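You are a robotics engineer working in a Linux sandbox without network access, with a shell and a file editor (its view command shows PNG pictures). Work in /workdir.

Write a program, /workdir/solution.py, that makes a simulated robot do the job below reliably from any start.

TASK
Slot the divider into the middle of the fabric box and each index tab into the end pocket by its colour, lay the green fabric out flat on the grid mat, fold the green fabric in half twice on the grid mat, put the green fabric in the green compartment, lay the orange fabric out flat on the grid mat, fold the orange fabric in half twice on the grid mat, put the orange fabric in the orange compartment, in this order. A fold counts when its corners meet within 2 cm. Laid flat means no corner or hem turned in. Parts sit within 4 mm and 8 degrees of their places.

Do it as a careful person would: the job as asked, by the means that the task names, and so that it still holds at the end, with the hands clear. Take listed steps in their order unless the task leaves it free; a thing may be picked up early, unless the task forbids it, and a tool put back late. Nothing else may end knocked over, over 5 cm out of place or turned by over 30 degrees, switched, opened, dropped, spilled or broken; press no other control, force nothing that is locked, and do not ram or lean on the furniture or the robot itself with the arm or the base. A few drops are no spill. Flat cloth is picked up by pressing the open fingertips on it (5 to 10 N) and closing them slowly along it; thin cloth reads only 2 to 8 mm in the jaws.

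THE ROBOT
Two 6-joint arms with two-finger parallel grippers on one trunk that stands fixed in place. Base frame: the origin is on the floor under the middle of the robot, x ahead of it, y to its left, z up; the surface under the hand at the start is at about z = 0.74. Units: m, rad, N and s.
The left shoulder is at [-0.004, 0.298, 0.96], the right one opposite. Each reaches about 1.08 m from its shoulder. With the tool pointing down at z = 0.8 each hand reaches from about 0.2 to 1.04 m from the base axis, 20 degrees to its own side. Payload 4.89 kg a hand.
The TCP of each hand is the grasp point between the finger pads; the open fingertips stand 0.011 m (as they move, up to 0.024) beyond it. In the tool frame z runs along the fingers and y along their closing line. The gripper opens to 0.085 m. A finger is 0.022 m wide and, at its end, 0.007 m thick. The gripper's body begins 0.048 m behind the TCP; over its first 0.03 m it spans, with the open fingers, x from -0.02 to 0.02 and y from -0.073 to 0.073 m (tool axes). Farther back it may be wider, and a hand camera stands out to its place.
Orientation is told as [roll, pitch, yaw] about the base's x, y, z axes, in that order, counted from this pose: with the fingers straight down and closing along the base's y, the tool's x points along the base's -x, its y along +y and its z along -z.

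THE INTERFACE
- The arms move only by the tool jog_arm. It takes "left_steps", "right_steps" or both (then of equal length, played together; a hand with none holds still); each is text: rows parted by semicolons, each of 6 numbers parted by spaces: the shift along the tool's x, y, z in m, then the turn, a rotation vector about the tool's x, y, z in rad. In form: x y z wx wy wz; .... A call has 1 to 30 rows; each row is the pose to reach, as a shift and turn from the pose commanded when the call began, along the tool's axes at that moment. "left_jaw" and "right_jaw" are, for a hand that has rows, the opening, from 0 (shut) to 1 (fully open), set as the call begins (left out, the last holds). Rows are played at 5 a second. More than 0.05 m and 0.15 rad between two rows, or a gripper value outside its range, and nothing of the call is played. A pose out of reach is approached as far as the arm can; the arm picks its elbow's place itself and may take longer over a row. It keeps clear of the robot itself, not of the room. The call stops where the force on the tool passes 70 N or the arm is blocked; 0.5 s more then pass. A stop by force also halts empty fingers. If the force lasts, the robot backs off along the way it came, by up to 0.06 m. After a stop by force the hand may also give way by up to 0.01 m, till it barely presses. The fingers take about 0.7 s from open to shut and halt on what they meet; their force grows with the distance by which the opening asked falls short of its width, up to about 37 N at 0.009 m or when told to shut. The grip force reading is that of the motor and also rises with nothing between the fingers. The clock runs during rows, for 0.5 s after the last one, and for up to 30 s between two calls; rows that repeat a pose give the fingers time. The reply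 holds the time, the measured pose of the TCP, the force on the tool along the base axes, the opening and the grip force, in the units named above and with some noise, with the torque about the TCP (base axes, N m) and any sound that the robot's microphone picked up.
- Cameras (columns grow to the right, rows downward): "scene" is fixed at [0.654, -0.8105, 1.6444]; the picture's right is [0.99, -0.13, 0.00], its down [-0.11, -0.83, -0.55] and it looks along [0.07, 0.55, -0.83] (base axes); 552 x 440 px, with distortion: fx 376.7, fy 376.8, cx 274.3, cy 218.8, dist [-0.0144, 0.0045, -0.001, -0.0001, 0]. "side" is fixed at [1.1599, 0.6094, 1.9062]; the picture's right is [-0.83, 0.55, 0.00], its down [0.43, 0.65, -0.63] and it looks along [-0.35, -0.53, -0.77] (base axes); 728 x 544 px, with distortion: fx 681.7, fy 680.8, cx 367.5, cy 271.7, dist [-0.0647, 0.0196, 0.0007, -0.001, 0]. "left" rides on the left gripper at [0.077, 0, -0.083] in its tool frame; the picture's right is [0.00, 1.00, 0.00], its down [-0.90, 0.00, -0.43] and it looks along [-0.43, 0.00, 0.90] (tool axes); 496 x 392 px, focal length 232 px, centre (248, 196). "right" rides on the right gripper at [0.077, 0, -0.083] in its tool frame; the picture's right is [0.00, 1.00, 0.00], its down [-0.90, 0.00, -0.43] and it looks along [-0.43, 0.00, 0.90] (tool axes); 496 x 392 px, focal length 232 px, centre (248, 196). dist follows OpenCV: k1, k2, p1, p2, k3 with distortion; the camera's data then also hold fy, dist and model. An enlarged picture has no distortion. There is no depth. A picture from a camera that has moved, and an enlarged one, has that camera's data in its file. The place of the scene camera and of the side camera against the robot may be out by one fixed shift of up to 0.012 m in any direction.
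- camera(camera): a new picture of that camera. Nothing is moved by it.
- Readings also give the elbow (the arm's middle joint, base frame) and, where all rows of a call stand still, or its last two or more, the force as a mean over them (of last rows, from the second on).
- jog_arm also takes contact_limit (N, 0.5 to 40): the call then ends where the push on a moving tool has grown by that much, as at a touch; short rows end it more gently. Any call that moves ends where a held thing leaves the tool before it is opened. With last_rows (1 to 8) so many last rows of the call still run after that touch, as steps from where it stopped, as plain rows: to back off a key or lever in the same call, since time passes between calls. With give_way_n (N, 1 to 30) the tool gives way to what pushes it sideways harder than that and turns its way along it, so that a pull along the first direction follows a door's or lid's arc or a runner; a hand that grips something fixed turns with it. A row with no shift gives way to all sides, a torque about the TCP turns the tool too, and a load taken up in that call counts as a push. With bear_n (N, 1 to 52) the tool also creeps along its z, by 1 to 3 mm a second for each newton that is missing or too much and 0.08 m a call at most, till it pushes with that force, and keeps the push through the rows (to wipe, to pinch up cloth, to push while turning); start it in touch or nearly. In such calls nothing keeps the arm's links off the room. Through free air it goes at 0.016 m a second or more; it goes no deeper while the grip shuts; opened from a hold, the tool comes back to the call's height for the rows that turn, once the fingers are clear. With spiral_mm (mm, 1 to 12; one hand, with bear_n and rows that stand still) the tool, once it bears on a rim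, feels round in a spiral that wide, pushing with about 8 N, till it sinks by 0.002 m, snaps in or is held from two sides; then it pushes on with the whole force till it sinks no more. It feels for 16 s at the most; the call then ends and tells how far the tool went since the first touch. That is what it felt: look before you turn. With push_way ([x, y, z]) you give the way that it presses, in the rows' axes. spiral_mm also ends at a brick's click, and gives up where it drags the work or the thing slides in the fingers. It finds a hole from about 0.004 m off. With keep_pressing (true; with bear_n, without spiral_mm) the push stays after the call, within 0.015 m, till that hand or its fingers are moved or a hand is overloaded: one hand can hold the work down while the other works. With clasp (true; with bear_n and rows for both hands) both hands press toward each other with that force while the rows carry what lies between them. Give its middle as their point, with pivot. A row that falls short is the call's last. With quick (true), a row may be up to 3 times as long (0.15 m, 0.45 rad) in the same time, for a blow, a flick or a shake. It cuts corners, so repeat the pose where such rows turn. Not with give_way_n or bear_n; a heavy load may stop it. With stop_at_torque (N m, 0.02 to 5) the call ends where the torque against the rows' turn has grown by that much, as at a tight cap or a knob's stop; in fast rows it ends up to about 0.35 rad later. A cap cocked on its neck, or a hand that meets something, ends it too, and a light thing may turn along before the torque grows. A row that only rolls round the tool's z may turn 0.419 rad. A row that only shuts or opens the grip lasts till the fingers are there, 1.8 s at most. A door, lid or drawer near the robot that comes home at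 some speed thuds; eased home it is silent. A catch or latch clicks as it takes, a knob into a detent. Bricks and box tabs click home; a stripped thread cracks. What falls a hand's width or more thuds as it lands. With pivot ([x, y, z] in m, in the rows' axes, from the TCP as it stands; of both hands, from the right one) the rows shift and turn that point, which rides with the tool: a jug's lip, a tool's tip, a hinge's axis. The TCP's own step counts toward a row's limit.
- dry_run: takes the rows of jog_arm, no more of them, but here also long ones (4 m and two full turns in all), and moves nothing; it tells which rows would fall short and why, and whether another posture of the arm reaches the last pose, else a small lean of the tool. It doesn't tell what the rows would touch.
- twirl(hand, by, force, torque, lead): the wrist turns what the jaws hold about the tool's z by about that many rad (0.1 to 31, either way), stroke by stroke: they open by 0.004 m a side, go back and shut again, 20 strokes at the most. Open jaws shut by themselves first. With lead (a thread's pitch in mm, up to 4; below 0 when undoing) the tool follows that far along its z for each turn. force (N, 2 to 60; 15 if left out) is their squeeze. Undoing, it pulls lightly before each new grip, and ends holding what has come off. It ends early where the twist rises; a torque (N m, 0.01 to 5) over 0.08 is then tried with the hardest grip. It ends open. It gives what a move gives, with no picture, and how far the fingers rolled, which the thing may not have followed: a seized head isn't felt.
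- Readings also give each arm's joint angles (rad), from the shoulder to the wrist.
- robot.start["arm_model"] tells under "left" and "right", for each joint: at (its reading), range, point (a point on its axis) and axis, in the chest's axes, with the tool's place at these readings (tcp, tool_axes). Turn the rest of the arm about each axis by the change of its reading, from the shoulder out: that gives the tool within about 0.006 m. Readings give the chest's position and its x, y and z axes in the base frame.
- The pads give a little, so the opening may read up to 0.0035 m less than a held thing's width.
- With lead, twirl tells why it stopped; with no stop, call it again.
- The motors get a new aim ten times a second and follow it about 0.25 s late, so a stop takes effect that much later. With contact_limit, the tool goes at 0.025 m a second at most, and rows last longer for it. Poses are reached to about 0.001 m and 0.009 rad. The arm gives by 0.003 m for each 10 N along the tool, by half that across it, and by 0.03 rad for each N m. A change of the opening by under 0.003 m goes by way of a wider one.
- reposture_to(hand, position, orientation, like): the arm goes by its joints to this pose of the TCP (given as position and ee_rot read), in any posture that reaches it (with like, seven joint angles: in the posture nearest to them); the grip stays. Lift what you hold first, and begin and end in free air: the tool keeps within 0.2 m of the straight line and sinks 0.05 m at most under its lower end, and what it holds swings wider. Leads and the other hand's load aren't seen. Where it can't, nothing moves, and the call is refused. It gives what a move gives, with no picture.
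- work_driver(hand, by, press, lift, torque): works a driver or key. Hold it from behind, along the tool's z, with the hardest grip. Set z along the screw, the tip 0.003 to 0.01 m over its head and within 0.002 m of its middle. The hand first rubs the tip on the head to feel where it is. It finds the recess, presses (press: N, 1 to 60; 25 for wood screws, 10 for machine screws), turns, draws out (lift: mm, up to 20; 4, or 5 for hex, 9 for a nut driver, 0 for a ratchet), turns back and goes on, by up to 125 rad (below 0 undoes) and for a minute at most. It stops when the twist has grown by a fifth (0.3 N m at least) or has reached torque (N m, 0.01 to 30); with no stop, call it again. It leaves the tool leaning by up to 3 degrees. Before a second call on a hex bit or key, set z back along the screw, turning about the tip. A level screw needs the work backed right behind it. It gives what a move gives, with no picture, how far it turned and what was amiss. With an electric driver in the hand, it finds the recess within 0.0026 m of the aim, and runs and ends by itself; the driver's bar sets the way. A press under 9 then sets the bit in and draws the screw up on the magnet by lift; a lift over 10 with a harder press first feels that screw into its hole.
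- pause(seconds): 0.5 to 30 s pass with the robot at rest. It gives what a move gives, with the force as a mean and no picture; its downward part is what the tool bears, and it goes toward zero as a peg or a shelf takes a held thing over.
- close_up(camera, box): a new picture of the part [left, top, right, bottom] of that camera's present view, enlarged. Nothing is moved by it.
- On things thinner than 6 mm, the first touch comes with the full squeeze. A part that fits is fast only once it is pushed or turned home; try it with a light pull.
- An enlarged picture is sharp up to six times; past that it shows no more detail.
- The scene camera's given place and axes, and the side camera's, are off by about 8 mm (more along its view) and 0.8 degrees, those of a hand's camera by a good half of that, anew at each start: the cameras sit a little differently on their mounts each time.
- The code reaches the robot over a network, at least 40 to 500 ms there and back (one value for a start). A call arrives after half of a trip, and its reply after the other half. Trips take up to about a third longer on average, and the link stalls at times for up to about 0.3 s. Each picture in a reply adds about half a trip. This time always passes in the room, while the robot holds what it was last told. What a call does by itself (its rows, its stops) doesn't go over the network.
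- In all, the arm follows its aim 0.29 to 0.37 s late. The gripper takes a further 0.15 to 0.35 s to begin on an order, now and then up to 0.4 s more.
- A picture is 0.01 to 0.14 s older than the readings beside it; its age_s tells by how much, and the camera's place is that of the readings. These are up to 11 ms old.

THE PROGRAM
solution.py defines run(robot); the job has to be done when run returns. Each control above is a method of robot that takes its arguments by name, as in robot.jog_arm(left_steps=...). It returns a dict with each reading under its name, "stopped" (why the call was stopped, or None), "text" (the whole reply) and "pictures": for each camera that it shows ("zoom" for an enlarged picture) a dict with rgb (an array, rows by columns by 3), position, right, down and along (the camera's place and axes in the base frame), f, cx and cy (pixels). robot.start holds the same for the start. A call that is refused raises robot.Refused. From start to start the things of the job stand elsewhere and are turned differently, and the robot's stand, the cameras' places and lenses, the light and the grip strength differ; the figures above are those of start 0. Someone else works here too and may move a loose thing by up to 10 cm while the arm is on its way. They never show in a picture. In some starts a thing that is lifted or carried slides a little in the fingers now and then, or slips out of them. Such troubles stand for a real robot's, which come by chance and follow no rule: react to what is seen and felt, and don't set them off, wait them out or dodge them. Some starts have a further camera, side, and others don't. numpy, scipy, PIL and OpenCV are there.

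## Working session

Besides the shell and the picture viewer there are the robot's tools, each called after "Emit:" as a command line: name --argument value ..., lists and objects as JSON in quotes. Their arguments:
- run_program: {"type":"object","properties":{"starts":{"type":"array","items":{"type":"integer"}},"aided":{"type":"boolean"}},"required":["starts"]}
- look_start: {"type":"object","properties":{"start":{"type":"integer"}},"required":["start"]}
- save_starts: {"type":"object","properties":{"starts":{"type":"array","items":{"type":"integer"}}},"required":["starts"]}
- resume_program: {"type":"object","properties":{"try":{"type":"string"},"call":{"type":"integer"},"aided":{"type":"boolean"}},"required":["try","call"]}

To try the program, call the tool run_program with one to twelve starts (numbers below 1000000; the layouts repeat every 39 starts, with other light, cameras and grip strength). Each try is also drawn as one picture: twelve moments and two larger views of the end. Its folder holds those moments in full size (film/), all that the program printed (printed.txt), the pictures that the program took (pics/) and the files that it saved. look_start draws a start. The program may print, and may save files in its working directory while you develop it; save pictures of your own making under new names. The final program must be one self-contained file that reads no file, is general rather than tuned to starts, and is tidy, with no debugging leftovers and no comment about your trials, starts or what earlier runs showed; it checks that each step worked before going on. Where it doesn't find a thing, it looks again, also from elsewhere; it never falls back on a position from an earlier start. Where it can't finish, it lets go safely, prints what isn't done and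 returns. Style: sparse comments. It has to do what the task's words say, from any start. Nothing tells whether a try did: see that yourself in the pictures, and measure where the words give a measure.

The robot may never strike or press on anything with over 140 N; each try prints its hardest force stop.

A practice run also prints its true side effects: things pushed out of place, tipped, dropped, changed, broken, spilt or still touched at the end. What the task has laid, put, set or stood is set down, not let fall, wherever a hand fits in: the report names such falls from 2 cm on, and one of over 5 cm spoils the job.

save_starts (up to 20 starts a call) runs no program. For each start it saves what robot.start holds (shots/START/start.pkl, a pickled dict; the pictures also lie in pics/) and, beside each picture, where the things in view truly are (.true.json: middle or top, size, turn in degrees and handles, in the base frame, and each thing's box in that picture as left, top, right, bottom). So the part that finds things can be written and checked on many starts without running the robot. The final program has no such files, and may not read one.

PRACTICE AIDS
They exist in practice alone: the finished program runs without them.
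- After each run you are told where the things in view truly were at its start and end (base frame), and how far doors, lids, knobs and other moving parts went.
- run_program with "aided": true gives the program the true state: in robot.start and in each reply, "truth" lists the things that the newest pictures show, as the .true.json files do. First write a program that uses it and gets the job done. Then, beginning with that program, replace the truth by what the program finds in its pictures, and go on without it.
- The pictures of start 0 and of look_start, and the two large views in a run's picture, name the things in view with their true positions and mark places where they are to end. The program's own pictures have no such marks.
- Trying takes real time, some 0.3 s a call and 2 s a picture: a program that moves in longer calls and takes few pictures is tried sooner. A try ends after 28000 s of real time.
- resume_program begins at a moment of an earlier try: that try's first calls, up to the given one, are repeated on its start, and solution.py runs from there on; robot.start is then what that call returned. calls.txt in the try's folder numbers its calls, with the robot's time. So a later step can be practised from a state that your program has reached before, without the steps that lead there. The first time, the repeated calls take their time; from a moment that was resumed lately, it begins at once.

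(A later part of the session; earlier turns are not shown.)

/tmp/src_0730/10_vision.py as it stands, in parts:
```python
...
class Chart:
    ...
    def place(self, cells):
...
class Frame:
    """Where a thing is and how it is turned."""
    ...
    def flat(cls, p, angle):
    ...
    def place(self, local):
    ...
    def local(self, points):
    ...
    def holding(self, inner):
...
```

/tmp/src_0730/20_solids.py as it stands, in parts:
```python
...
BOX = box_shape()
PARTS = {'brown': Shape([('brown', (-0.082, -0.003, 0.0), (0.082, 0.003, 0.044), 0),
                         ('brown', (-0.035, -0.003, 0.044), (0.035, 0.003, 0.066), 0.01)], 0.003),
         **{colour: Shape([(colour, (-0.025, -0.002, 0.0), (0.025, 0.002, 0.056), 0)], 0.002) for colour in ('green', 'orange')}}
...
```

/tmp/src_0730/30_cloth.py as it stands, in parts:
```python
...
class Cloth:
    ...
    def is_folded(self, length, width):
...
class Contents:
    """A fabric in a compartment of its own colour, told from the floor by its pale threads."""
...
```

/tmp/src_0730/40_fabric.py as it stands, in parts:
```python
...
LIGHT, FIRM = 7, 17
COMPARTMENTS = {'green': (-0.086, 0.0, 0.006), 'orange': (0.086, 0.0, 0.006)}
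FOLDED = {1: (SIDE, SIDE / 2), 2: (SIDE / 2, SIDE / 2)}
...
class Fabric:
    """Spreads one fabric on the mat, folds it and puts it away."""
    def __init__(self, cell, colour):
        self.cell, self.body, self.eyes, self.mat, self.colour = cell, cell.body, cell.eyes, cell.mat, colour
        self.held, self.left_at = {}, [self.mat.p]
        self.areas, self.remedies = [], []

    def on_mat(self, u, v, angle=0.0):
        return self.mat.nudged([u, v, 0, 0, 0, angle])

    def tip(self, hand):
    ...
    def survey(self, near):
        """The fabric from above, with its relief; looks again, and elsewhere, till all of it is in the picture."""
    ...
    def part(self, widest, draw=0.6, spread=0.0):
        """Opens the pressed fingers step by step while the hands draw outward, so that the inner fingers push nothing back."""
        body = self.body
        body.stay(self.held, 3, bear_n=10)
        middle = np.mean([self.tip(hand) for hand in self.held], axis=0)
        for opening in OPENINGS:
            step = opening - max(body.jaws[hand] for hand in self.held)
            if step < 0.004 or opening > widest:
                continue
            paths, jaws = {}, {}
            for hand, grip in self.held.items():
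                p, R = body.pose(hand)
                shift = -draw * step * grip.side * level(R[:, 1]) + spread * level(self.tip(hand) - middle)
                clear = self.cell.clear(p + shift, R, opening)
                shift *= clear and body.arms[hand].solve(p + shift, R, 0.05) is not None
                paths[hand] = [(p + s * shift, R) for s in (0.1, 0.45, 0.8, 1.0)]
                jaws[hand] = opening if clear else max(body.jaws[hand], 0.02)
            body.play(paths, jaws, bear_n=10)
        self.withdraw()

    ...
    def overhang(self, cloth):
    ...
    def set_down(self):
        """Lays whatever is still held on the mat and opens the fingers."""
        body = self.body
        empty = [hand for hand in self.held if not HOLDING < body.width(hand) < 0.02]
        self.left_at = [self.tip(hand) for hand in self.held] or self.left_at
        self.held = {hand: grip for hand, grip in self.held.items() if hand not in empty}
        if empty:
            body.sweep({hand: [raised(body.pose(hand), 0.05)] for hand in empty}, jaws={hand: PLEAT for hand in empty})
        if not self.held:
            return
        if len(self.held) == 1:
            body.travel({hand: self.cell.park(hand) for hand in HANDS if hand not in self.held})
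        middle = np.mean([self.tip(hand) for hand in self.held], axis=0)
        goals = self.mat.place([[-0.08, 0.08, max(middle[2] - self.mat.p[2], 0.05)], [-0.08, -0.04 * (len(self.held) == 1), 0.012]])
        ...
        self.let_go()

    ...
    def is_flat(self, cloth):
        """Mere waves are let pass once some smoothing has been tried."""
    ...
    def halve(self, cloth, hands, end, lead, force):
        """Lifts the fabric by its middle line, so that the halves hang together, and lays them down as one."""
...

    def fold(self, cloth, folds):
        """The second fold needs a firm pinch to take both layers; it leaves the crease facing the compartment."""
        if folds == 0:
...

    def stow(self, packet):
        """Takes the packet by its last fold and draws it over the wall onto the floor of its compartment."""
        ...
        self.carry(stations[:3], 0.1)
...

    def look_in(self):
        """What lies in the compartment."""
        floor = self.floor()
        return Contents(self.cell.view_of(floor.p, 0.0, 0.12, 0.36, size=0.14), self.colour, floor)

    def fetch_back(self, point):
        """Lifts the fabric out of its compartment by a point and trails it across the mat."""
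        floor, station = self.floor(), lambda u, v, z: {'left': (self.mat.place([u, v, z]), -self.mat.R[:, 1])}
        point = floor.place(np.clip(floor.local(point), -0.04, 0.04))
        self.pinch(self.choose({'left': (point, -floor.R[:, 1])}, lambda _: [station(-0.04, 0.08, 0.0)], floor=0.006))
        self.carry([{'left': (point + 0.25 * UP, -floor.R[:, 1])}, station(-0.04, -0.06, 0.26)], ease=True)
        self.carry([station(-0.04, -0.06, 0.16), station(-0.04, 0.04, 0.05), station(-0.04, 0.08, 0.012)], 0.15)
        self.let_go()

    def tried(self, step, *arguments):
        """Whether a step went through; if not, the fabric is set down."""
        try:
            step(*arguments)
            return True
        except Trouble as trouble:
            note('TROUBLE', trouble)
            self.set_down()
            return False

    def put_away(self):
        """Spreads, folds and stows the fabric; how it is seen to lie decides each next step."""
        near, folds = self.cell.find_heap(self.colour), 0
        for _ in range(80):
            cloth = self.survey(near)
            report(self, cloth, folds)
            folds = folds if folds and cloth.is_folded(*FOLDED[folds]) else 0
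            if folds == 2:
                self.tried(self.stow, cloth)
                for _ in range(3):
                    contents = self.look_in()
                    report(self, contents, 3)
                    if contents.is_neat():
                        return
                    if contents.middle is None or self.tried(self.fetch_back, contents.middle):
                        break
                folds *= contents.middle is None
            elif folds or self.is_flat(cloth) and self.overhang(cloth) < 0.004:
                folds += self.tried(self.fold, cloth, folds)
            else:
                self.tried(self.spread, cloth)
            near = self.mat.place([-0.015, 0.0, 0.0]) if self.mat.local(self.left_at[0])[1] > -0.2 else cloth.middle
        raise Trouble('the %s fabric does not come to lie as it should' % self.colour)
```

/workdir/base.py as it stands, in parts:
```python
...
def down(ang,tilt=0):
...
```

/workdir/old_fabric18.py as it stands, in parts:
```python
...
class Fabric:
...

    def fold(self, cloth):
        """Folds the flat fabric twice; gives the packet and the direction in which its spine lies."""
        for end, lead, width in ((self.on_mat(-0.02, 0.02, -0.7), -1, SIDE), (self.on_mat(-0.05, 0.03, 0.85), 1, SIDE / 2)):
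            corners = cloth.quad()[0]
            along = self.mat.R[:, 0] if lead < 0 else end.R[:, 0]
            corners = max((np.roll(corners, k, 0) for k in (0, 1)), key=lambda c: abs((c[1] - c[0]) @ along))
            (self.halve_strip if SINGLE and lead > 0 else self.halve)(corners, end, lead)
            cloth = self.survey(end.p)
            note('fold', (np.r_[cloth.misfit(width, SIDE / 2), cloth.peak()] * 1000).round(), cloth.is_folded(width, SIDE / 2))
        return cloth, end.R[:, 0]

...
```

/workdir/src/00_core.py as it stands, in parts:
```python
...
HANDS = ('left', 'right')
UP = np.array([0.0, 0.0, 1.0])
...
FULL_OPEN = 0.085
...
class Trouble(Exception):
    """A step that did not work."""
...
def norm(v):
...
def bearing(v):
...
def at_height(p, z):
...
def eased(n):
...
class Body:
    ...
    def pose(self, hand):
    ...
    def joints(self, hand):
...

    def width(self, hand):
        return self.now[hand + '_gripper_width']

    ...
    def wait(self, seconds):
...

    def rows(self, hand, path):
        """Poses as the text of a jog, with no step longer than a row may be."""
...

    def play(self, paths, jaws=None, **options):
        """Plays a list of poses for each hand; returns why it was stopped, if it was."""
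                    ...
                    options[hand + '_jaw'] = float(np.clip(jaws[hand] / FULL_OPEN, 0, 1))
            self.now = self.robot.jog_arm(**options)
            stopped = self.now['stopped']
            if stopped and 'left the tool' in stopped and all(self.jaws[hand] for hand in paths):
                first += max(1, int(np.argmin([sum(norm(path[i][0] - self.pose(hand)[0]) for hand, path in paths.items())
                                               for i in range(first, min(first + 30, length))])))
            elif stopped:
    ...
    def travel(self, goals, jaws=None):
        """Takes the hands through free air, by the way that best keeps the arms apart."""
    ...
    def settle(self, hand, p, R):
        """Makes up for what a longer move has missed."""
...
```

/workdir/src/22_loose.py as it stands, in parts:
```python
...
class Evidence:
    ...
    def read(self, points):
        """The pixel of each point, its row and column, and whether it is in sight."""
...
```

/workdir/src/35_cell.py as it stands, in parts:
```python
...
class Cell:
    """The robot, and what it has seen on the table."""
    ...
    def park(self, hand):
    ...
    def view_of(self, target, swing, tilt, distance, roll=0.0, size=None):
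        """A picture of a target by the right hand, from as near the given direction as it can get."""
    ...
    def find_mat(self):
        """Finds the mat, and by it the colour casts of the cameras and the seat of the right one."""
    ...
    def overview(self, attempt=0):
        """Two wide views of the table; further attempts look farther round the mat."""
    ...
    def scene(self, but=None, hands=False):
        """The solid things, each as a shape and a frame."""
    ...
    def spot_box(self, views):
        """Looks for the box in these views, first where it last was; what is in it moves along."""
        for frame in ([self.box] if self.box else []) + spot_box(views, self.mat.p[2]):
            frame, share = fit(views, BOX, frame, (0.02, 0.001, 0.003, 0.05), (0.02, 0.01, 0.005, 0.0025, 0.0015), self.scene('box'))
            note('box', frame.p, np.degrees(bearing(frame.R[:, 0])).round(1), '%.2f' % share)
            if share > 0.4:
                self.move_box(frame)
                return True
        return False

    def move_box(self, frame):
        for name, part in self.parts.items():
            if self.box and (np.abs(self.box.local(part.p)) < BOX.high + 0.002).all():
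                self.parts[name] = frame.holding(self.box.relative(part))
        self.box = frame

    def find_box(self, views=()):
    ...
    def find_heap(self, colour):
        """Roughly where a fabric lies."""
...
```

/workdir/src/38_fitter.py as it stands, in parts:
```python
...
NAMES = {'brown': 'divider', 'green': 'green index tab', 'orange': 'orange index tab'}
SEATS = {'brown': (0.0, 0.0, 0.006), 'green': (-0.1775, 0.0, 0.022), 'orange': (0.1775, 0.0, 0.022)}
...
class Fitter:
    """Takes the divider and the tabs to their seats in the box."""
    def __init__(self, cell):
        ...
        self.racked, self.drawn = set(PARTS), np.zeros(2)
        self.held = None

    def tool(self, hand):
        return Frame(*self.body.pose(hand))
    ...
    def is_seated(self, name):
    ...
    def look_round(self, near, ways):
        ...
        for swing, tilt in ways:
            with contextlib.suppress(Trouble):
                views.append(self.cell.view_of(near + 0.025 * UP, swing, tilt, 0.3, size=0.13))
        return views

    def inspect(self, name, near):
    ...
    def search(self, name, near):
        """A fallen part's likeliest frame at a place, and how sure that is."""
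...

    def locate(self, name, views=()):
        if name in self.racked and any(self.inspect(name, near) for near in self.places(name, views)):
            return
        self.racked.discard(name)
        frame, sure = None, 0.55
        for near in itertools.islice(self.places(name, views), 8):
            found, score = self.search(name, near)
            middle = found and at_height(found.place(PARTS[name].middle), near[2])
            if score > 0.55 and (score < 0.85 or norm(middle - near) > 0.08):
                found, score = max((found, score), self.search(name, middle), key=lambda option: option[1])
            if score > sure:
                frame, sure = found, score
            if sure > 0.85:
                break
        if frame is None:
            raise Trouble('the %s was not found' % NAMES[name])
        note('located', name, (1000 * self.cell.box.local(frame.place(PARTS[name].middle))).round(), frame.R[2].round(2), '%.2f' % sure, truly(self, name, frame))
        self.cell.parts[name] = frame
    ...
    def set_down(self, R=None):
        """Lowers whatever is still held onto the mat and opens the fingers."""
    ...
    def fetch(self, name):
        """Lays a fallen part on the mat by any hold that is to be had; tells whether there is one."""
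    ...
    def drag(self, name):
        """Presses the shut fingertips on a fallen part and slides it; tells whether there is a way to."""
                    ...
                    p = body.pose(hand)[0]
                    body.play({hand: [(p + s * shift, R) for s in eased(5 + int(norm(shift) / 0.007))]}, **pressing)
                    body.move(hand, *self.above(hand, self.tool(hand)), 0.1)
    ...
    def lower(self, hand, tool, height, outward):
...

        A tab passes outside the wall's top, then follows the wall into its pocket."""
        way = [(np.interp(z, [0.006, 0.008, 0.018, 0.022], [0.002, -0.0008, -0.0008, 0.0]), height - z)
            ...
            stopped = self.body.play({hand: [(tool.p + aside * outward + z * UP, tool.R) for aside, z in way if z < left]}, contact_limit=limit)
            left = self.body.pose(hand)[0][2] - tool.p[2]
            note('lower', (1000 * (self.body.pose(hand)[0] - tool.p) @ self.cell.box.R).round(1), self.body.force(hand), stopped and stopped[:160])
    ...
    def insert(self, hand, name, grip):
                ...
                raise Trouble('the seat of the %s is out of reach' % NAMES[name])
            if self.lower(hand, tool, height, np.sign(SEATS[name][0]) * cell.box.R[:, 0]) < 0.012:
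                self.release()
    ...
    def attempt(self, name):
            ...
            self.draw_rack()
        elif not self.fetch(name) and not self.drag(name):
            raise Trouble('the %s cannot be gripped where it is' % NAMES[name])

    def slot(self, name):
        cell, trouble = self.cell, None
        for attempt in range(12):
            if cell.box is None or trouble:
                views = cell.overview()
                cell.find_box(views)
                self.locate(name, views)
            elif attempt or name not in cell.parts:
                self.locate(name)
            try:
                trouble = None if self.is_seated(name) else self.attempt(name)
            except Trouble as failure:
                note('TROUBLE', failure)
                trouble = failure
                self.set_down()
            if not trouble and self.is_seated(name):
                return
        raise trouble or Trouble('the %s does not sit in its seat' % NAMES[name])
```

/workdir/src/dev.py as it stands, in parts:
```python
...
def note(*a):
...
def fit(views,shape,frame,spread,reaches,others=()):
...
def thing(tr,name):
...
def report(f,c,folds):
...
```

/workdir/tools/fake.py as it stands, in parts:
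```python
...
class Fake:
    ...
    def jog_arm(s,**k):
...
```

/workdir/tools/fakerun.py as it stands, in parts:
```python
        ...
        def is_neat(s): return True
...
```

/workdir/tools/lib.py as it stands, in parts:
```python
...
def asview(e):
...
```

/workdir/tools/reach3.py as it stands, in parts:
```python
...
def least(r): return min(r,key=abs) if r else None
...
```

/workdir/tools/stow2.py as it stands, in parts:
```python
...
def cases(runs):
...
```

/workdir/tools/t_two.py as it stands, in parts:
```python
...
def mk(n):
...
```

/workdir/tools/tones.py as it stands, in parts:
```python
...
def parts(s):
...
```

```bash
cd /workdir && cat src/20_solids.py; cat tools/lib.py; cat tools/stow2.py
```

```text
# ---------------------------------------------------------------- seeing the box, the divider and the tabs

MATERIALS = ['wood', 'green', 'orange', 'brown']


def likeness(view, material):
    """A picture that is near 1 on a material and falls off on what usually lies round it."""
    if material not in view.known:
        red, blue, bright = view.tones()
        light = np.log((bright + 1) / WHITE)
        view.known[material] = np.clip({
            'wood': lambda: -blue / 0.3,
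            'green': lambda: np.minimum(-red, -blue) / 0.3,
            'orange': lambda: (np.minimum(red, -1.2 * blue) + 0.15 * light - 0.1) / 0.3,
            'brown': lambda: np.minimum(1.6 * red + 0.7 * blue - 0.08 * light - 0.11, -1.2 * blue) / 0.27,
        }[material](), 0, 1.5)
    return view.known[material]


class Shape:
    """A thing made of blocks; each is a material, two opposite corners and how far its top is drawn in along x."""

    def __init__(self, blocks, spacing):
        self.materials = np.array([MATERIALS.index(block[0]) for block in blocks])
        self.bounds = np.array([np.sort(block[1:3], axis=0) for block in blocks])
        self.low, self.high = self.bounds[:, 0].min(0), self.bounds[:, 1].max(0)
        self.middle = (self.low + self.high) / 2
        self.corners, normals, edges = [], [], []
        for (material, _, _, taper), (low, high) in zip(blocks, self.bounds):
            corners = np.array(list(itertools.product(*zip(low, high))))
            corners[1::2, 0] += taper * np.array([1, 1, -1, -1])
            slope = taper / (high[2] - low[2])
            normals.append([[-1, 0, slope], [1, 0, slope], [0, -1, 0], [0, 1, 0], [0, 0, -1], [0, 0, 1]])
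            self.corners.append(corners)
            for start, end in ((corners[i], corners[i + k]) for i in range(8) for k in (1, 2, 4) if not i & k):
                length, along = norm(end - start), unit(end - start)
                inset = min(length / 2, 0.005)
                for s in np.linspace(inset, length - inset, 1 + int((length - 2 * inset) / spacing)):
                    edges.append(np.r_[start + s * along, along, MATERIALS.index(material)])
        self.normals, edges = np.array(normals), np.array(edges)
        self.offsets = np.einsum('bfk,bck->bfc', self.normals, self.corners).max(2)
        self.corners = np.vstack(self.corners)
        self.points, self.tangents, self.kinds = edges[:, :3], edges[:, 3:6], edges[:, 6].astype(int)

    def cast(self, origin, rays):
        """How far each ray goes till it meets the thing, and the material that it meets."""
        slopes = (rays @ self.normals.reshape(-1, 3).T).reshape((-1,) + self.offsets.shape) + 1e-12
        depths = (self.offsets - self.normals @ origin) / slopes
        enter, leave = np.where(slopes < 0, depths, 0.0).max(2), np.where(slopes > 0, depths, np.inf).min(2)
        enter[enter >= leave] = np.inf
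        return enter.min(1), self.materials[enter.argmin(1)]

    def distance(self, points):
        beyond = np.maximum(self.bounds[:, 0] - points[:, None], points[:, None] - self.bounds[:, 1])
        return np.linalg.norm(np.maximum(beyond, 0), axis=2).min(1)


def box_shape():
    blocks = [('wood', (-0.174, -0.09, 0.0), (0.174, 0.09, 0.0055), 0)]
    for k, colour in ((-1, 'green'), (1, 'orange')):
        blocks += [(colour, (0.0102 * k, -0.0827, 0.0), (0.167 * k, 0.0827, 0.0062), 0),
                   ('wood', (0.168 * k, -0.09, 0.0), (0.174 * k, 0.09, 0.05), 0),
                   ('wood', (-0.174, 0.084 * k, 0.0), (0.174, 0.09 * k, 0.05), 0),
                   ('wood', (0.174 * k, -0.03, 0.019), (0.1835 * k, 0.03, 0.043), 0),
                   ('wood', (-0.008, 0.076 * k, 0.0), (0.008, 0.084 * k, 0.048), 0)]
    return Shape(blocks, 0.005)


BOX = box_shape()
PARTS = {'brown': Shape([('brown', (-0.082, -0.003, 0.0), (0.082, 0.003, 0.044), 0),
                         ('brown', (-0.035, -0.003, 0.044), (0.035, 0.003, 0.066), 0.01)], 0.003),
         **{colour: Shape([(colour, (-0.025, -0.002, 0.0), (0.025, 0.002, 0.056), 0)], 0.002) for colour in ('green', 'orange')}}
RACKS = {name: Shape([('wood', (-shape.high[0] - 0.018, -0.022, -0.006), (shape.high[0] + 0.018, 0.022, 0.016), 0)], 1.0) for name, shape in PARTS.items()}


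def hand_shape(opening):
    blocks = [('wood', (-0.038, -0.045, -0.3), (0.038, 0.045, -0.055), 0)]
    for k in (1, -1):
        blocks += [('wood', (-0.012, k * (opening / 2 + 0.0005), -0.02), (0.012, k * (opening / 2 + 0.014), 0.024), 0),
                   ('wood', (-0.02, k * max(opening / 2 - 0.005, 0.004), -0.09), (0.02, k * (0.05 + 0.3 * opening), -0.014), 0)]
    return Shape(blocks, 1.0)


def seen_at(view, pixels, scene):
    """The depth and the material at each pixel for a list of (shape, frame); the material is -1 where none of them is."""
    rays = view.rays(pixels)
    depths, materials = np.array([shape.cast(frame.local(view.p), rays @ frame.R) for shape, frame in scene]).transpose(1, 0, 2)
    nearest = depths.argmin(0), np.arange(len(rays))
    return depths[nearest], np.where(np.isfinite(depths[nearest]), materials[nearest], -1).astype(int)


def borders(view, shape, frame, others):
    """The edge points at which a thing's material ends in a view, the more telling material at each, and the way into it."""
    points, tangents = frame.place(shape.points), shape.tangents @ frame.R.T
    index = np.flatnonzero(view.inside(view.project(points), 4) & ((points - view.p) @ view.R[:, 2] > 0.03))
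    across = np.cross(points[index] - view.p, tangents[index])
    across /= np.linalg.norm(across, axis=1, keepdims=True) + 1e-9
    reach = np.linalg.norm(points[index] - view.p, axis=1)
    (near, first), (far, second) = (seen_at(view, view.project(points[index] + k * across), [(shape, frame)] + others) for k in (2e-4, -2e-4))
    kinds = shape.kinds[index]
    keep = (np.minimum(near, far) > reach - 0.003) & ((first == kinds) != (second == kinds))
    behind = np.where(first == kinds, second, first)
    cues = np.where(np.isin(behind, (1, 2)), behind, kinds)
    return index[keep], cues[keep], (across * np.where(first == cues, 1, -1)[:, None])[keep]


def fit(views, shape, frame, spread, reaches, others=()):
    """Moves a thing till its edges meet those in the views; also gives the share of them that then do.

    The spread tells how far off it may be: sideways, in height, in tilt and in heading."""
    spread, x = np.repeat(spread, [2, 1, 2, 1]), np.zeros(6)
    pivot = Frame.flat(frame.place(shape.middle), 0.0)
    placed = lambda x: pivot.nudged(x).holding(pivot.relative(frame))

    def misses(x):
        now = placed(x)
        return np.concatenate([((view.project(now.place(points)) - found) * normals).sum(1) / scale for view, scale, points, found, normals in edges])

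    for reach in list(reaches) + [0.0]:
        now, edges, sought = placed(x), [], 0
        for view in views:
            index, cues, inward = borders(view, shape, now, list(others))
            for kind in np.unique(cues):
                own = cues == kind
                points, tangents = shape.points[index[own]], shape.tangents[index[own]] @ now.R.T
                scale, image = view.scale(now.place(points.mean(0))), np.sqrt(view.rgb / view.white, dtype=np.float32)
                if reach:
                    image = np.dstack([np.tanh(1.5 * likeness(view, MATERIALS[kind])), image])
                found, normals, steep = find_edges(view, image, now.place(points), tangents, max(reach, 0.0005) * scale, inward[own] if reach else None)
                keep, sought = steep > (0.003 if reach else 0.08), sought + own.sum()
                edges.append((view, scale + 1000, points[keep], found[keep], normals[keep]))
        if sum(len(edge[2]) for edge in edges) < 12:
            return frame, 0.0
        for _ in range(5):
            miss = misses(x)
            weights = 0.3 / np.hypot(miss, max(reach / 5, 0.0002))
            slopes = np.column_stack([(misses(x + 0.01 * step) - miss) * 100 * weights for step in np.diag(spread)])
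            x = x - spread * np.linalg.solve(slopes.T @ slopes + np.eye(6), slopes.T @ (miss * weights) + x / spread)
        if reach:
            share = (np.abs(misses(x)) < 0.0004).sum() / max(sought, 45 * len(views))
    return placed(x), share


def spot_box(views, table):
    """The box's likeliest frames, from the green and orange floors that lie side by side."""
    chart, found = Chart(np.array([0.8, 0.0, table + 0.015]), (0.55, 0.9), 0.004), []
    for view in views:
        masks = (morph(chart.draw(view, likeness(view, colour)) > 0.7, cv2.MORPH_CLOSE, 2) for colour in ('green', 'orange'))
        for green, orange in itertools.product(*(blobs(morph(mask, cv2.MORPH_OPEN, 6), 300)[:3] for mask in masks)):
            a, b = chart.points[green].mean(0), chart.points[orange].mean(0)
            if abs(norm(b - a) - 0.177) < 0.04:
                found.append((min(green.sum(), orange.sum()), Frame.flat(at_height((a + b) / 2, table), bearing(b - a))))
    return [frame for _, frame in sorted(found, key=lambda option: -option[0])[:3]]


def spot_part(views, name, centre, half):
    """The likeliest frames of a part, standing or lying, by how well its outline covers its colour."""
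    shape, found = PARTS[name], []
    images = [cv2.GaussianBlur(np.minimum(likeness(view, name), 1), (0, 0), 0.001 * view.scale(centre)) for view in views]
    grid = np.array(list(itertools.product(*[np.linspace(a - 0.006, b + 0.006, n) for a, b, n in zip(shape.low, shape.high, (int(120 * shape.high[0]) + 5, 1, 8))])))
    grid[:, 1] = 0.0
    gap = shape.distance(grid)
    for stance, height in ((0.0, 0.004), (0.0, 0.03), (np.pi / 2, 0.003)):
        shown = grid[:, 2] > (-1 if stance else 0.018)
        inside, ring = shown & (gap == 0), shown & (gap > 0.003) & (gap < 0.012)
        points, worth = grid[inside | ring], (inside / inside.sum() - ring / ring.sum())[inside | ring]
        anchor = grid[inside].mean(0)
        chart = Chart(centre + (height + (0 if stance else anchor[2])) * UP, (half, half), 0.004)
        cover = np.mean([chart.draw(view, image) for view, image in zip(views, images)], axis=0)
        cover[morph(cover > 0.45, cv2.MORPH_OPEN, 13)] = 0
        places = chart.points[cover > 0.45][np.argsort(-cover[cover > 0.45])[:1500]]
        options = []
        for yaw in np.arange(0, 2 * np.pi if stance and name == 'brown' else np.pi, np.pi / 16) if len(places) else ():
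            R = turn(yaw * UP) @ turn([stance, 0, 0])
            facing = [np.abs((places - view.p) @ R[:, 1]) / np.linalg.norm(places - view.p, axis=1) + 0.1 for view in views]
            scores = [sample(image, view.project(places[:, None] + (points - anchor) @ R.T), 0) @ worth for view, image in zip(views, images)]
            scores = np.average(scores, axis=0, weights=facing)
            options.append((scores.max(), Frame(places[scores.argmax()] - R @ anchor, R)))
        found += [option for i, option in enumerate(options) if option[0] >= max(options[i - 1][0], options[(i + 1) % len(options)][0], 0.3)]
    return [frame for _, frame in sorted(found, key=lambda option: -option[0])[:4]]


def settled(shape, frame):
    """The frame set exactly upright or flat, if it nearly is."""
    for axis in frame.R.T[1:]:
        if abs(axis[2]) > 0.995:
            R = turn(np.cross(axis, UP * np.sign(axis[2]))) @ frame.R
            return Frame(frame.place(shape.middle) - R @ shape.middle, R)
    return frame
import glob,sys,pickle,os
sys.path.insert(0,'/workdir/tools')
from logmont import mont
for f in sorted(glob.glob('/workdir/src/[0-9]*.py')): exec(compile(open(f).read(),f,'exec'))
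np.set_printoptions(precision=4,suppress=True,linewidth=200)
def start(s): return pickle.load(open(f'/workdir/shots/{s}/start.pkl','rb'))
def log(r): return pickle.load(open(glob.glob(f'/workdir/runs/{r}')[0]+'/log.pkl','rb'))
def thing(tr,name):
    for t in tr or []:
        if t["name"]==name: return t
def asview(e):
    v=View.__new__(View); v.__dict__.update(e['view']); v.known={}
    if 'tool' in e['view']: v.tool=Frame(*e['view']['tool'])
    return v
def draw_mask(v,m,c=(255,255,0)):
    im=v.rgb.copy() if isinstance(v,View) else v
    cv2.drawContours(im,cv2.findContours(m.astype(np.uint8),cv2.RETR_LIST,cv2.CHAIN_APPROX_NONE)[0],-1,c,1); return im
MATF=Frame.flat([.725,-.226,.742],np.radians(-9))
def draw_cloth(v,c,crop=True):
    px=v.project(c.chart.points).astype(np.float32); im=cv2.remap(v.rgb,px,None,cv2.INTER_LINEAR)
    for p,h in zip(c.chart.cell(c.edge),c.hem): cv2.circle(im,tuple(int(round(x)) for x in p),0,(255,255,0) if h else (255,0,255),-1)
    for k in c.corners:
        a,b=(tuple(int(x) for x in c.chart.cell(q)) for q in (k.tip,k.tip+0.03*k.inward)); cv2.line(im,a,b,(255,0,0),2)
    for h in c.hems():
        idx=(h.corner.index+h.sense*np.arange(15,int(h.length*1000),6))%len(c.edge)
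        for i in idx:
            p,a,n=c.spot(i); cv2.circle(im,tuple(int(x) for x in c.chart.cell(p+n*(0.008 if h.sense>0 else 0.012))),1,(0,255,255) if h.end else (255,255,255),-1)
        a,b=(tuple(int(x) for x in c.chart.cell(q)) for q in (h.corner.tip,h.corner.tip+0.02*h.corner.side(h.sense))); cv2.line(im,a,b,(0,0,255) if h.sense>0 else (0,0,0),2)
    im=im[::-1].copy()
    for k in c.corners:
        x,y=c.chart.cell(k.tip+0.04*k.inward); cv2.putText(im,'%.2f/%d'%(k.merit,k.missing*1000),(int(x)-30,im.shape[0]-int(y)),0,0.45,(255,255,255),2); cv2.putText(im,'%.2f/%d'%(k.merit,k.missing*1000),(int(x)-30,im.shape[0]-int(y)),0,0.45,(0,0,0),1)
    if crop:
        x,y=c.chart.cell(c.middle); y=im.shape[0]-y; r=190
        im=cv2.getRectSubPix(im,(2*r,2*r),(float(x),float(y)))
    return im
def colour_of(v):
    ch=Chart(MATF.p,(.13,.13),.003); return max(('green','orange'),key=lambda c:ch.draw(v,dyed(v,c)).sum())
note=mark=report=truly=lambda *a,**k:None
from lib import *
def cases(runs):
  for r in runs:
    for d in sorted(glob.glob(f'/workdir/runs/{r}_start*')):
        try: lg=log(os.path.basename(d))
        except Exception: continue
        for k,e in enumerate(lg):
            if 'floor' in e: yield d.split('/')[-1].replace('_start','/')+'/%d'%k,e
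if __name__=='__main__':
  ims=[];L=[]
  for n,e in cases(sys.argv[1:]):
    v=asview(e); fl=Frame(*e['floor']); ch=Chart(fl.p+.008*UP,(.1,.1),.0007,bearing(fl.R[:,0]))
    im=cv2.remap(v.rgb,v.project(ch.points).astype(np.float32),None,cv2.INTER_LINEAR); im=np.clip(im*(170/max(np.percentile(im,85),60)),0,255).astype(np.uint8)
    t=thing(e['truth'],e['colour']+' fabric'); ims.append(im[::-1]); L.append(n+' z%.0f'%((t['top_z']-.746)*1000))
  mont(ims,6,320,320,'/workdir/view/a.png',L)
```

```bash
cd /workdir/tools && cat > t_box.py <<'E'
from stow2 import *
import time
from t_two import mk
cell=mk(0)
for n,e in list(cases(['025','024']))[::2]:
    v=asview(e); fl=Frame(*e['floor']); b=thing(e['truth'],'fabric box')
    if not b: continue
    box=Frame.flat(at_height(b['centre'],fl.p[2]-.006),np.radians(b['yaw']+90)); out=[]
    for d in ([0,0],[.02,.01],[.05,0],[0,.05],[-.06,-.06]):
        cell.box=None; cell.parts={}; cell.move_box(Frame(box.p+[*d,0],box.R))
        for k in SEATS: cell.parts[k]=cell.box.holding(Frame.flat(SEATS[k],np.pi/2))
        fr,sh=fit([v],BOX,cell.box,(0.02, 0.001, 0.003, 0.05), (0.02, 0.01, 0.005, 0.0025, 0.0015), cell.scene('box'))
        out.append('%.2f/%.0f'%(sh,1000*norm(fr.p-box.p)))
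    print(n,e['colour'],*out)
E
python3 t_box.py
```

```text
025/112/95 green 0.81/2 0.76/2 0.51/46 0.28/34 0.07/83
025/116/112 green 0.84/2 0.79/2 0.54/44 0.14/49 0.09/82
025/118/87 green 0.79/3 0.79/3 0.49/52 0.15/47 0.07/84
025/122/54 green 0.83/1 0.78/1 0.64/42 0.16/43 0.06/85
024/102/54 green 0.78/1 0.83/1 0.61/52 0.34/44 0.09/88
024/102/109 green 0.66/1 0.70/1 0.47/52 0.17/46 0.15/91
024/104/49 green 0.86/3 0.82/3 0.64/40 0.23/44 0.12/86
024/106/56 green 0.90/2 0.82/2 0.55/45 0.24/48 0.06/86
024/109/80 green 0.80/2 0.70/2 0.44/54 0.27/41 0.13/92
024/110/82 orange 0.90/3 0.84/3 0.49/31 0.33/28 0.12/88
```

```bash
cd /workdir && cp -r src /tmp/src_0900 && grep -l Traceback runs/02[2-7]_start*/notes.txt; python3 - <<'E'
import re
def sub(path,a,b):
    s=open(path).read(); assert s.count(a)==1,(path,a,s.count(a)); open(path,'w').write(s.replace(a,b))
F='src/38_fitter.py'
sub(F,"""        self.held = None

    def tool""","""        self.held, self.sure = None, True

    def tool""")
sub(F,'''    def locate(self, name, views=()):
''','''    def least(self, name, frame):
        """The score that a fallen part needs to count as found; in the box, much of it is hidden or like the ground."""
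        inside = (np.abs(self.cell.box.local(frame.place(PARTS[name].middle))[:2]) < BOX.high[:2] - [0.01, 0]).all()
        return (0.65 if name == 'brown' else 0.85) if inside else 1.0

    def locate(self, name, views=()):
''')
sub(F,"""        frame, sure = None, 0.55
""","""        frame, best = None, 0.0
""")
sub(F,"""            if score > 0.55 and (score < 0.85 or norm(middle - near) > 0.08):
                found, score = max((found, score), self.search(name, middle), key=lambda option: option[1])
            if score > sure:
                frame, sure = found, score
            if sure > 0.85:
                break
""","""            if score > 0.55 and (score < 1.0 or norm(middle - near) > 0.08):
                found, score = max((found, score), self.search(name, middle), key=lambda option: option[1])
            if score > best and score > self.least(name, found):
                frame, best = found, score
            self.sure = best > (1.0 if name == 'brown' else 0.85)
            if self.sure:
                break
""")
sub(F,"'%.2f' % sure, truly","'%.2f' % best, truly")
sub(F,"""eased(5 + int(norm(shift) / 0.007))]}, **pressing)""","""eased(5 + int(norm(shift) / 0.007))]}, contact_limit=15, **pressing)""")
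sub(F,"elif not self.fetch(name) and not self.drag(name):","elif not self.fetch(name) and not (self.sure and self.drag(name)):")
s=open(F).read()
a=s.index("        A tab passes outside the wall's top"); b=s.index("            left = self.body.pose(hand)[0][2] - tool.p[2]")
s=s[:a]+'''        A tab passes outside the wall's top, then follows the wall into its pocket, more closely if it has caught on it."""
        depths = np.r_[0.002, 0.004, 0.006, 0.007, np.arange(0.008, 0.0161, 0.002), np.linspace(0.019, height - 0.0005, int(height / 0.003) - 5)]
        self.body.settle(hand, tool.p + 0.002 * outward + height * UP, tool.R)
        left = height
        for limit, inward in ((5, 0.0008), (9, 0.003)):
            way = [(np.interp(z, [0.006, 0.008, 0.016, 0.022], [0.002, -inward, -inward, 0.0]), min(height - z, left + 0.001))
                   for z in depths if height - z < left + 0.004]
            stopped = self.body.play({hand: [(tool.p + aside * outward + z * UP, tool.R) for aside, z in way]}, contact_limit=limit)
'''+s[b:]
s=s.replace("cell.box.R[:, 0]) < 0.012:","cell.box.R[:, 0]) < 0.006:")
a=s.index("    def slot(self, name):")
s=s[:a]+'''    def slot(self, name):
        """Tries till the part is seen to sit in its seat, or the same trouble has come up too often."""
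        cell, trouble, troubles = self.cell, None, collections.Counter()
        for attempt in range(12):
            try:
                if cell.box is None or trouble:
                    views = cell.overview()
                    cell.find_box(views)
                    self.locate(name, views)
                elif attempt or name not in cell.parts:
                    self.locate(name)
                trouble = None
                if not self.is_seated(name):
                    self.attempt(name)
                if self.is_seated(name):
                    return
            except Trouble as failure:
                note('TROUBLE', failure)
                trouble = str(failure)
                troubles[trouble] += 1
                self.set_down()
                if troubles[trouble] > 3:
                    raise
        raise Trouble(trouble or 'the %s does not sit in its seat' % NAMES[name])
'''
open(F,'w').write(s)

C='src/35_cell.py'
s=open(C).read()
a=s.index('        """Looks for the box in these views'); b=s.index("    def move_box")
s=s[:a]+'''        """Looks for the box in these views, first where it last was; what is in it moves along."""
        found, best = None, 0.4
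        for frame in ([self.box] if self.box else []) + spot_box(views, self.mat.p[2]):
            frame, share = fit(views, BOX, frame, (0.02, 0.001, 0.003, 0.05), (0.02, 0.01, 0.005, 0.0025, 0.0015), self.scene('box'))
            note('box', frame.p, np.degrees(bearing(frame.R[:, 0])).round(1), '%.2f' % share)
            if share > best:
                found, best = frame, share
            if best > 0.68:
                break
        if found:
            self.move_box(found)
        return bool(found)

'''+s[b:]
open(C,'w').write(s)

sub('src/00_core.py',"""            self.now = self.robot.jog_arm(**options)
""","""            try:
                self.now = self.robot.jog_arm(**options)
            except self.robot.Refused as refusal:
                raise Trouble(str(refusal)) from refusal
""")
E
grep -n "\.wait(\|\.joints(\|def wait\|def joints" src/[0-9]*.py; grep -h " box " runs/02[4-7]*/notes.txt | awk '{print $NF}' | sort -n | awk '{a[NR]=$1} END{print NR,a[1],a[int(NR*.02)],a[int(NR*.1)],a[int(NR*.5)],a[NR]}'
```

```text
runs/022_start31/notes.txt
runs/022_start9/notes.txt
runs/023_start10/notes.txt
runs/023_start14/notes.txt
runs/023_start3/notes.txt
runs/023_start5/notes.txt
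runs/025_start120/notes.txt
runs/025_start121/notes.txt
src/00_core.py:175:    def joints(self, hand):
src/00_core.py:184:    def wait(self, seconds):
207 0.09 0.66 0.72 0.81 0.90
```

```bash
cd /workdir && for d in 025_start120 025_start121 023_start10 023_start14 023_start3 023_start5; do echo == $d; grep -A14 Traceback runs/$d/notes.txt | grep -E "^\w*(Error|Trouble)|line .* in " | tail -3 | cut -c1-150; done; grep -h " box " runs/02[4-7]*/notes.txt | awk '$NF<0.68' | head
```

```text
== 025_start120
  File "solution.py", line 2054, in put_away
  File "solution.py", line 2027, in tried
  File "solution.py", line 1953, in spread
== 025_start121
  File "solution.py", line 2138, in run
  File "solution.py", line 2131, in chain
  File "solution.py", line 2056, in put_away
== 023_start10
  File "solution.py", line 2027, in run
  File "solution.py", line 2014, in drop
  File "solution.py", line 1059, in view_of
== 023_start14
  File "solution.py", line 2027, in run
  File "solution.py", line 2014, in drop
  File "solution.py", line 1059, in view_of
== 023_start3
  File "solution.py", line 2027, in run
  File "solution.py", line 2014, in drop
  File "solution.py", line 1059, in view_of
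== 023_start5
  File "solution.py", line 2027, in run
  File "solution.py", line 2014, in drop
  File "solution.py", line 1059, in view_of
[18 29 #7] box [0.8007 0.0565 0.7386] -8.4 0.66
[18 29 #7] box [0.8038 0.0538 0.7383] -8.9 0.66
[257 578 #86] box [0.832  0.0581 0.7384] -6.6 0.66
[507 1199 #199] box [0.8599 0.0584 0.7378] -4.7 0.62
[648 1561 #260] box [0.8524 0.0833 0.7386] -7.5 0.09
```

```bash
cd /workdir && for d in 025_start120 025_start121; do echo == $d; grep -B8 -A22 Traceback runs/$d/notes.txt | cut -c1-170; done
```

```text
== 025_start120
[122 219 #32] pair 2.32/2.32 n1 hem 1.0 t0.2 [-0.    0.07]d0.64 [0.12 0.01]C0.96
[126 236 #32] closed 1.7 2.9
[129 243 #32] taut 0.134 0.019 0.7
[146 276 #35] cloth 0.0534 [52.  6. 11.  6. 14. 16.] 
[146 276 #35] flaw [0.03 0.11] 14 0
[156 299 #35] flaw [0.07 0.01] 9 28
[173 326 #39] cloth 0.0543 [32. -1. 14.  7. 12. 17.] 
[173 326 #39] scrape [0.12 0.11] 20 10 -3.50 0.165
[178 339 #39] Traceback (most recent call last):
  File "solution.py", line 2138, in run
    try: chain(robot)
         ~~~~~^^^^^^^
  File "solution.py", line 2131, in chain
    for colour in ('green','orange'): Fabric(cell,colour).put_away()
                                      ~~~~~~~~~~~~~~~~~~~~~~~~~~~~^^
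  File "solution.py", line 2054, in put_away
    self.tried(self.spread, cloth)
    ~~~~~~~~~~^^^^^^^^^^^^^^^^^^^^
  File "solution.py", line 2027, in tried
    step(*arguments)
    ~~~~^^^^^^^^^^^^
  File "solution.py", line 1953, in spread
    return remedy(cloth)
  File "solution.py", line 1817, in scrape
    self.slide(middle - back * flaw.outward, [(self.mat.place([u, v, 0]), angle) for u, v, angle in stops])
    ~~~~~~~~~~^^^^^^^^^^^^^^^^^^^^^^^^^^^^^^^^^^^^^^^^^^^^^^^^^^^^^^^^^^^^^^^^^^^^^^^^^^^^^^^^^^^^^^^^^^^^^
  File "solution.py", line 1796, in slide
    self.body.play({'right': [(p + at_height(row, 0.0), turn(row[2] * UP) @ R) for row in rows]}, bear_n=7)
    ~~~~~~~~~~~~~~^^^^^^^^^^^^^^^^^^^^^^^^^^^^^^^^^^^^^^^^^^^^^^^^^^^^^^^^^^^^^^^^^^^^^^^^^^^^^^^^^^^^^^^^^
  File "solution.py", line 2099, in play
    r=_play(self,paths,jaws,**o)
== 025_start121
[728 1069 #285] FOLD1 green [127. 112.] [ 5.  5.  6. 15.] True
[728 1069 #285] TROUBLE the green fabric is out of reach
[734 1076 #288] FOLD1 green [127. 112.] [ 5.  5.  6. 15.] True
[734 1076 #288] TROUBLE the green fabric is out of reach
[740 1083 #291] FOLD1 green [127. 112.] [ 5.  5.  6. 15.] True
[740 1083 #291] TROUBLE the green fabric is out of reach
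[746 1089 #294] FOLD1 green [127. 112.] [ 6.  5.  6. 15.] True
[746 1089 #294] TROUBLE the green fabric is out of reach
[746 1089 #294] Traceback (most recent call last):
  File "solution.py", line 2138, in run
    try: chain(robot)
         ~~~~~^^^^^^^
  File "solution.py", line 2131, in chain
    for colour in ('green','orange'): Fabric(cell,colour).put_away()
                                      ~~~~~~~~~~~~~~~~~~~~~~~~~~~~^^
  File "solution.py", line 2056, in put_away
    raise Trouble('the %s fabric does not come to lie as it should' % self.colour)
<run_path>.Trouble: the green fabric does not come to lie as it should
```

```bash
cd /workdir && grep -A40 Traceback runs/025_start120/notes.txt | tail -12 | cut -c1-250; grep -n -B6 -m1 "out of reach" runs/025_start121/notes.txt | cut -c1-150; diff <(sed -n '/def halve/,/def look_in/p' runs/025_start121/solution.py) <(sed -n '/def halve/,/def look_in/p' src/40_fabric.py) | head -60
```

```text
  File "solution.py", line 2099, in play
    r=_play(self,paths,jaws,**o)
  File "solution.py", line 198, in play
    self.now = self.robot.jog_arm(**options)
               ~~~~~~~~~~~~~~~~~~^^^^^^^^^^^
           ~~~~~~~~~~~~^^
Refused: row 1 steps farther than a row can; nothing moved

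42-[92 159 #24] gripped 0.0509 [ 0.1  0.  -0.1] 40.0
43-[97 168 #25] register right [0. 0. 0.] 0.00
44-[98 168 #26] box [0.8081 0.0583 0.7388] -9.0 0.70
45-[102 173 #27] register right [-3.6 -3.7  0.5] 0.83
46-[103 173 #28] register left [ 3.3  4.6 -0.1] 0.83
47-[103 173 #28] gauge [0.  0.8 2.4] [0.6 5.  0.8] [183.7  10.6  71.3] 0.87
48:[103 173 #28] TROUBLE the seat of the orange index tab is out of reach
1c1
<     def halve(self, cloth, end, lead, margin, tilts):
---
>     def halve(self, cloth, hands, end, lead, force):
7,8c7,8
<         hang, reach = (norm(along) - PLEAT) / 2, norm(across) / 2 - margin
<         lanes = dict(zip(HANDS, (reach, -reach)))
---
>         hang, reach = (norm(along) - PLEAT) / 2, (norm(across) / 2 - 0.014) * (len(hands) - 1)
>         lanes = dict(zip(hands, (reach, -reach)))
12c12
<         grips = self.choose({hand: (point, inward) for hand, point in points.items()}, lambda _: stations[::4], tilts)
---
>         grips = self.choose({hand: (point, inward) for hand, point in points.items()}, lambda _: stations[::4], (0.0, 0.2))
14c14
<         self.pinch(grips)
---
>         self.pinch(grips, force)
27c27
<         """The second fold leaves the packet before its compartment, with the crease toward it."""
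---
>         """The second fold needs a firm pinch to take both layers; it leaves the crease facing the compartment."""
29c29
<             return self.halve(cloth, self.on_mat(-0.02, 0.0, 0.1), -1, 0.014, (0.0, 0.2))
---
>             return self.halve(cloth, HANDS, self.on_mat(-0.02, 0.0, 0.1), -1, LIGHT)
31c31
<         return self.halve(cloth, end, 1, 0.011, (0.3, 0.38, 0.45))
---
>         return self.halve(cloth, ['right'], end, 1, FIRM)
43c43
<         self.pinch(self.choose({'left': (spine + 0.012 * inward, inward)}, lambda _: stations[1:2]))
---
>         self.pinch(self.choose({'left': (spine + 0.012 * inward, inward)}, lambda _: stations[1:2]), FIRM)
```

```bash
cd /workdir && python3 - <<'E'
def sub(path,a,b):
    s=open(path).read(); assert s.count(a)==1,(path,a,s.count(a)); open(path,'w').write(s.replace(a,b))
F='src/40_fabric.py'
sub(F,"""        self.areas, self.remedies = [], []

    def on_mat""","""        self.areas, self.remedies = [], []
        self.folds = self.failures = 0

    def on_mat""")
s=open(F).read()
a=s.index("    def fold(self, cloth, folds):"); b=s.index("    def stow(self")
s=s[:a]+'''    def fold(self, cloth):
        """The second fold needs a firm pinch to take both layers; it leaves the crease facing the compartment."""
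        if self.folds:
            end = self.on_mat(np.clip(self.mat.local(self.floor().p)[0], -0.05, 0.05), 0.02, np.pi / 2)
            self.halve(cloth, ['right'], end, 1, FIRM)
        else:
            self.halve(cloth, HANDS, self.on_mat(-0.02, 0.0, 0.1), -1, LIGHT)
        self.folds += 1

'''+s[b:]
a=s.index("    def look_in(self):"); b=s.index("    def fetch_back(")
s=s[:a]+'''    def look_in(self):
        """What lies in the compartment; if that is not a neat packet, the box is looked for anew."""
        for attempt in range(2):
            if attempt:
                self.cell.find_box()
            floor = self.floor()
            contents = Contents(self.cell.view_of(floor.p, 0.0, 0.12, 0.36, size=0.14), self.colour, floor)
            if contents.is_neat():
                break
        return contents

'''+s[b:]
a=s.index("    def tried(self")
s=s[:a]+'''    def tried(self, step, *arguments):
        """Whether a step went through; if not, the fabric is set down."""
        try:
            step(*arguments)
            self.failures = 0
        except Trouble as trouble:
            note('TROUBLE', trouble)
            self.failures += 1
            self.set_down()
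        return not self.failures

    def is_stowed(self):
        """Whether the packet lies neatly in its compartment; an untidy one is fetched back."""
        for _ in range(3):
            contents = self.look_in()
            report(self, contents, 3)
            if contents.is_neat() or contents.middle is None:
                return contents.is_neat()
            self.folds = 0
            if self.tried(self.fetch_back, contents.middle):
                break
        return False

    def advance(self, cloth):
        """Takes the step that the fabric's looks call for; tells whether it is then put away."""
        if self.folds and not cloth.is_folded(*FOLDED[self.folds]):
            self.folds = 0
        if self.failures % 4 == 3:
            self.tried(self.centre, cloth)
        elif self.folds == 2:
            self.tried(self.stow, cloth)
            failures, stowed = self.failures, self.is_stowed()
            return stowed
        elif self.folds or self.is_flat(cloth) and self.overhang(cloth) < 0.004:
            self.tried(self.fold, cloth)
        else:
            self.tried(self.spread, cloth)
        return False

    def put_away(self):
        """Spreads, folds and stows the fabric, with a look at it before each step."""
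        near, lost = None, 0
        for _ in range(80):
            try:
                cloth = self.survey(self.cell.find_heap(self.colour) if near is None else near)
                report(self, cloth, self.folds)
                if self.advance(cloth):
                    return
                near = self.mat.place([-0.015, 0.0, 0.0]) if self.mat.local(self.left_at[0])[1] > -0.2 else cloth.middle
            except Trouble as trouble:
                note('LOST', trouble)
                near, lost = None, lost + 1
                self.set_down()
                if lost > 3:
                    raise
        raise Trouble('the %s fabric does not come to lie as it should' % self.colour)
'''
s=s.replace("""            failures, stowed = self.failures, self.is_stowed()
            return stowed
""","""            return self.is_stowed()
""")
a=s.index("        if len(self.held) == 1:\n            body.travel"); b=s.index("        middle = np.mean([self.tip(hand) for hand in self.held], axis=0)\n        goals")
s=s[:a]+'''        with contextlib.suppress(Trouble):
            if len(self.held) == 1:
                body.travel({hand: self.cell.park(hand) for hand in HANDS if hand not in self.held})
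'''+s[b:]
open(F,'w').write(s)
s=open('src/00_core.py').read()
a=s.index("    def joints(self"); b=s.index("    def width(self"); s=s[:a]+s[b:]
a=s.index("    def wait(self"); b=s.index("    def rows(self"); s=s[:a]+s[b:]
open('src/00_core.py','w').write(s)
open('src/50_job.py','w').write('''

# ---------------------------------------------------------------- the job

def run(robot):
    cell = Cell(robot)
    fitter, fabrics = Fitter(cell), []
    left = ['slot in the %s' % NAMES[name] for name in PARTS] + ['spread, fold and stow the %s fabric' % colour for colour in COMPARTMENTS]
    try:
        cell.find_mat()
        for name in PARTS:
            fitter.slot(name)
            left.pop(0)
        for colour in COMPARTMENTS:
            fabrics.append(Fabric(cell, colour))
            fabrics[-1].put_away()
            left.pop(0)
    except Exception as trouble:
        note('GAVE UP', traceback.format_exc())
        print('Stopped: %s. Not done: %s.' % (trouble, '; '.join(left)))
    for worker in [fitter] + fabrics:
        with contextlib.suppress(Trouble):
            worker.set_down()
    with contextlib.suppress(Trouble):
        cell.body.travel({hand: cell.park(hand) for hand in HANDS}, dict.fromkeys(HANDS, FULL_OPEN))
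    if not left:
        print('All done.')
''')
E
sed -n '/def set_down/,/def tauten/p' src/40_fabric.py; cat tools/fakerun.py
```

```text
    def set_down(self):
        """Lays whatever is still held on the mat and opens the fingers."""
        body = self.body
        empty = [hand for hand in self.held if not HOLDING < body.width(hand) < 0.02]
        self.left_at = [self.tip(hand) for hand in self.held] or self.left_at
        self.held = {hand: grip for hand, grip in self.held.items() if hand not in empty}
        if empty:
            body.sweep({hand: [raised(body.pose(hand), 0.05)] for hand in empty}, jaws={hand: PLEAT for hand in empty})
        if not self.held:
            return
        with contextlib.suppress(Trouble):
            if len(self.held) == 1:
                body.travel({hand: self.cell.park(hand) for hand in HANDS if hand not in self.held})
        middle = np.mean([self.tip(hand) for hand in self.held], axis=0)
        goals = self.mat.place([[-0.08, 0.08, max(middle[2] - self.mat.p[2], 0.05)], [-0.08, -0.04 * (len(self.held) == 1), 0.012]])
        body.sweep({hand: [(body.pose(hand)[0] + goal - middle, body.pose(hand)[1]) for goal in goals] for hand in self.held}, 0.15)
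        self.let_go()

    def tauten(self, most):
import sys,os; sys.path.insert(0,'/workdir/tools')
from fake import *
os.makedirs('/tmp/fk',exist_ok=True); os.chdir('/tmp/fk')
for n in map(int,sys.argv[1:]):
    if os.path.exists('notes.txt'): os.remove('notes.txt')
    G={}; exec(compile(open('/workdir/solution.py').read(),'sol','exec'),G); G['START']=n
    f=Fake(n); f.green=n%2==0; f._n=7
    f.scenes=[(-.06,-.26,1,.05,.05,1) if f.green else (.1,-.33,-1.3,.05,.05,1),(-.03,-.02,.78 if n%4<2 else 2.36,.122,.122,0),(0,0,.5+n,.122,.122,.2),(.05,.0,.15,.122,.122,1),(0,0,.15,.122,.122,1),(-.02,.0,.1,.061,.122,1),(-.07 if f.green else .06,.02,0,.061,.061,1)]
    cell=G['Cell'](f); F=G['Frame']; cell.mat=F.flat([.725,-.226,.74],np.radians(-9)); cell.box=F.flat([.805,.055,.74],np.radians(-9)); cell.brink=.19
    for k in G['SEATS']: cell.parts[k]=cell.box.holding(F.flat(G['SEATS'][k],np.pi/2))
    cell.racks={'brown':F.flat([.97,-.267,.746],np.radians(-123))}
    cell.find_box=lambda v=():None
    fab=G['Fabric'](cell,'green' if f.green else 'orange')
    sh=fab.centre
    def shift(c):
        sh(c); f.k+=f.k==3
    fab.centre=shift
    ir=fab.iron
    def iron(c):
        k=f.k; ir(c); f.k=k
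    fab.iron=iron
    cnt=[0]
    class C:
        def __init__(s,v,c,fl): s.middle=fl.p; s.sides=np.zeros(2); s.fill=1.; cnt[0]+=1
        def is_neat(s): return True
    R=G['Contents']; G['Contents']=lambda *a:(R(*a),C(*a))[1]
    try:
        fab.put_away(); fab.fetch_back(fab.floor().p)
    except Exception:
        import traceback; traceback.print_exc()
    print(os.popen("grep -v -E 'closed|pull' notes.txt | cut -c1-200 | head -50").read())
```

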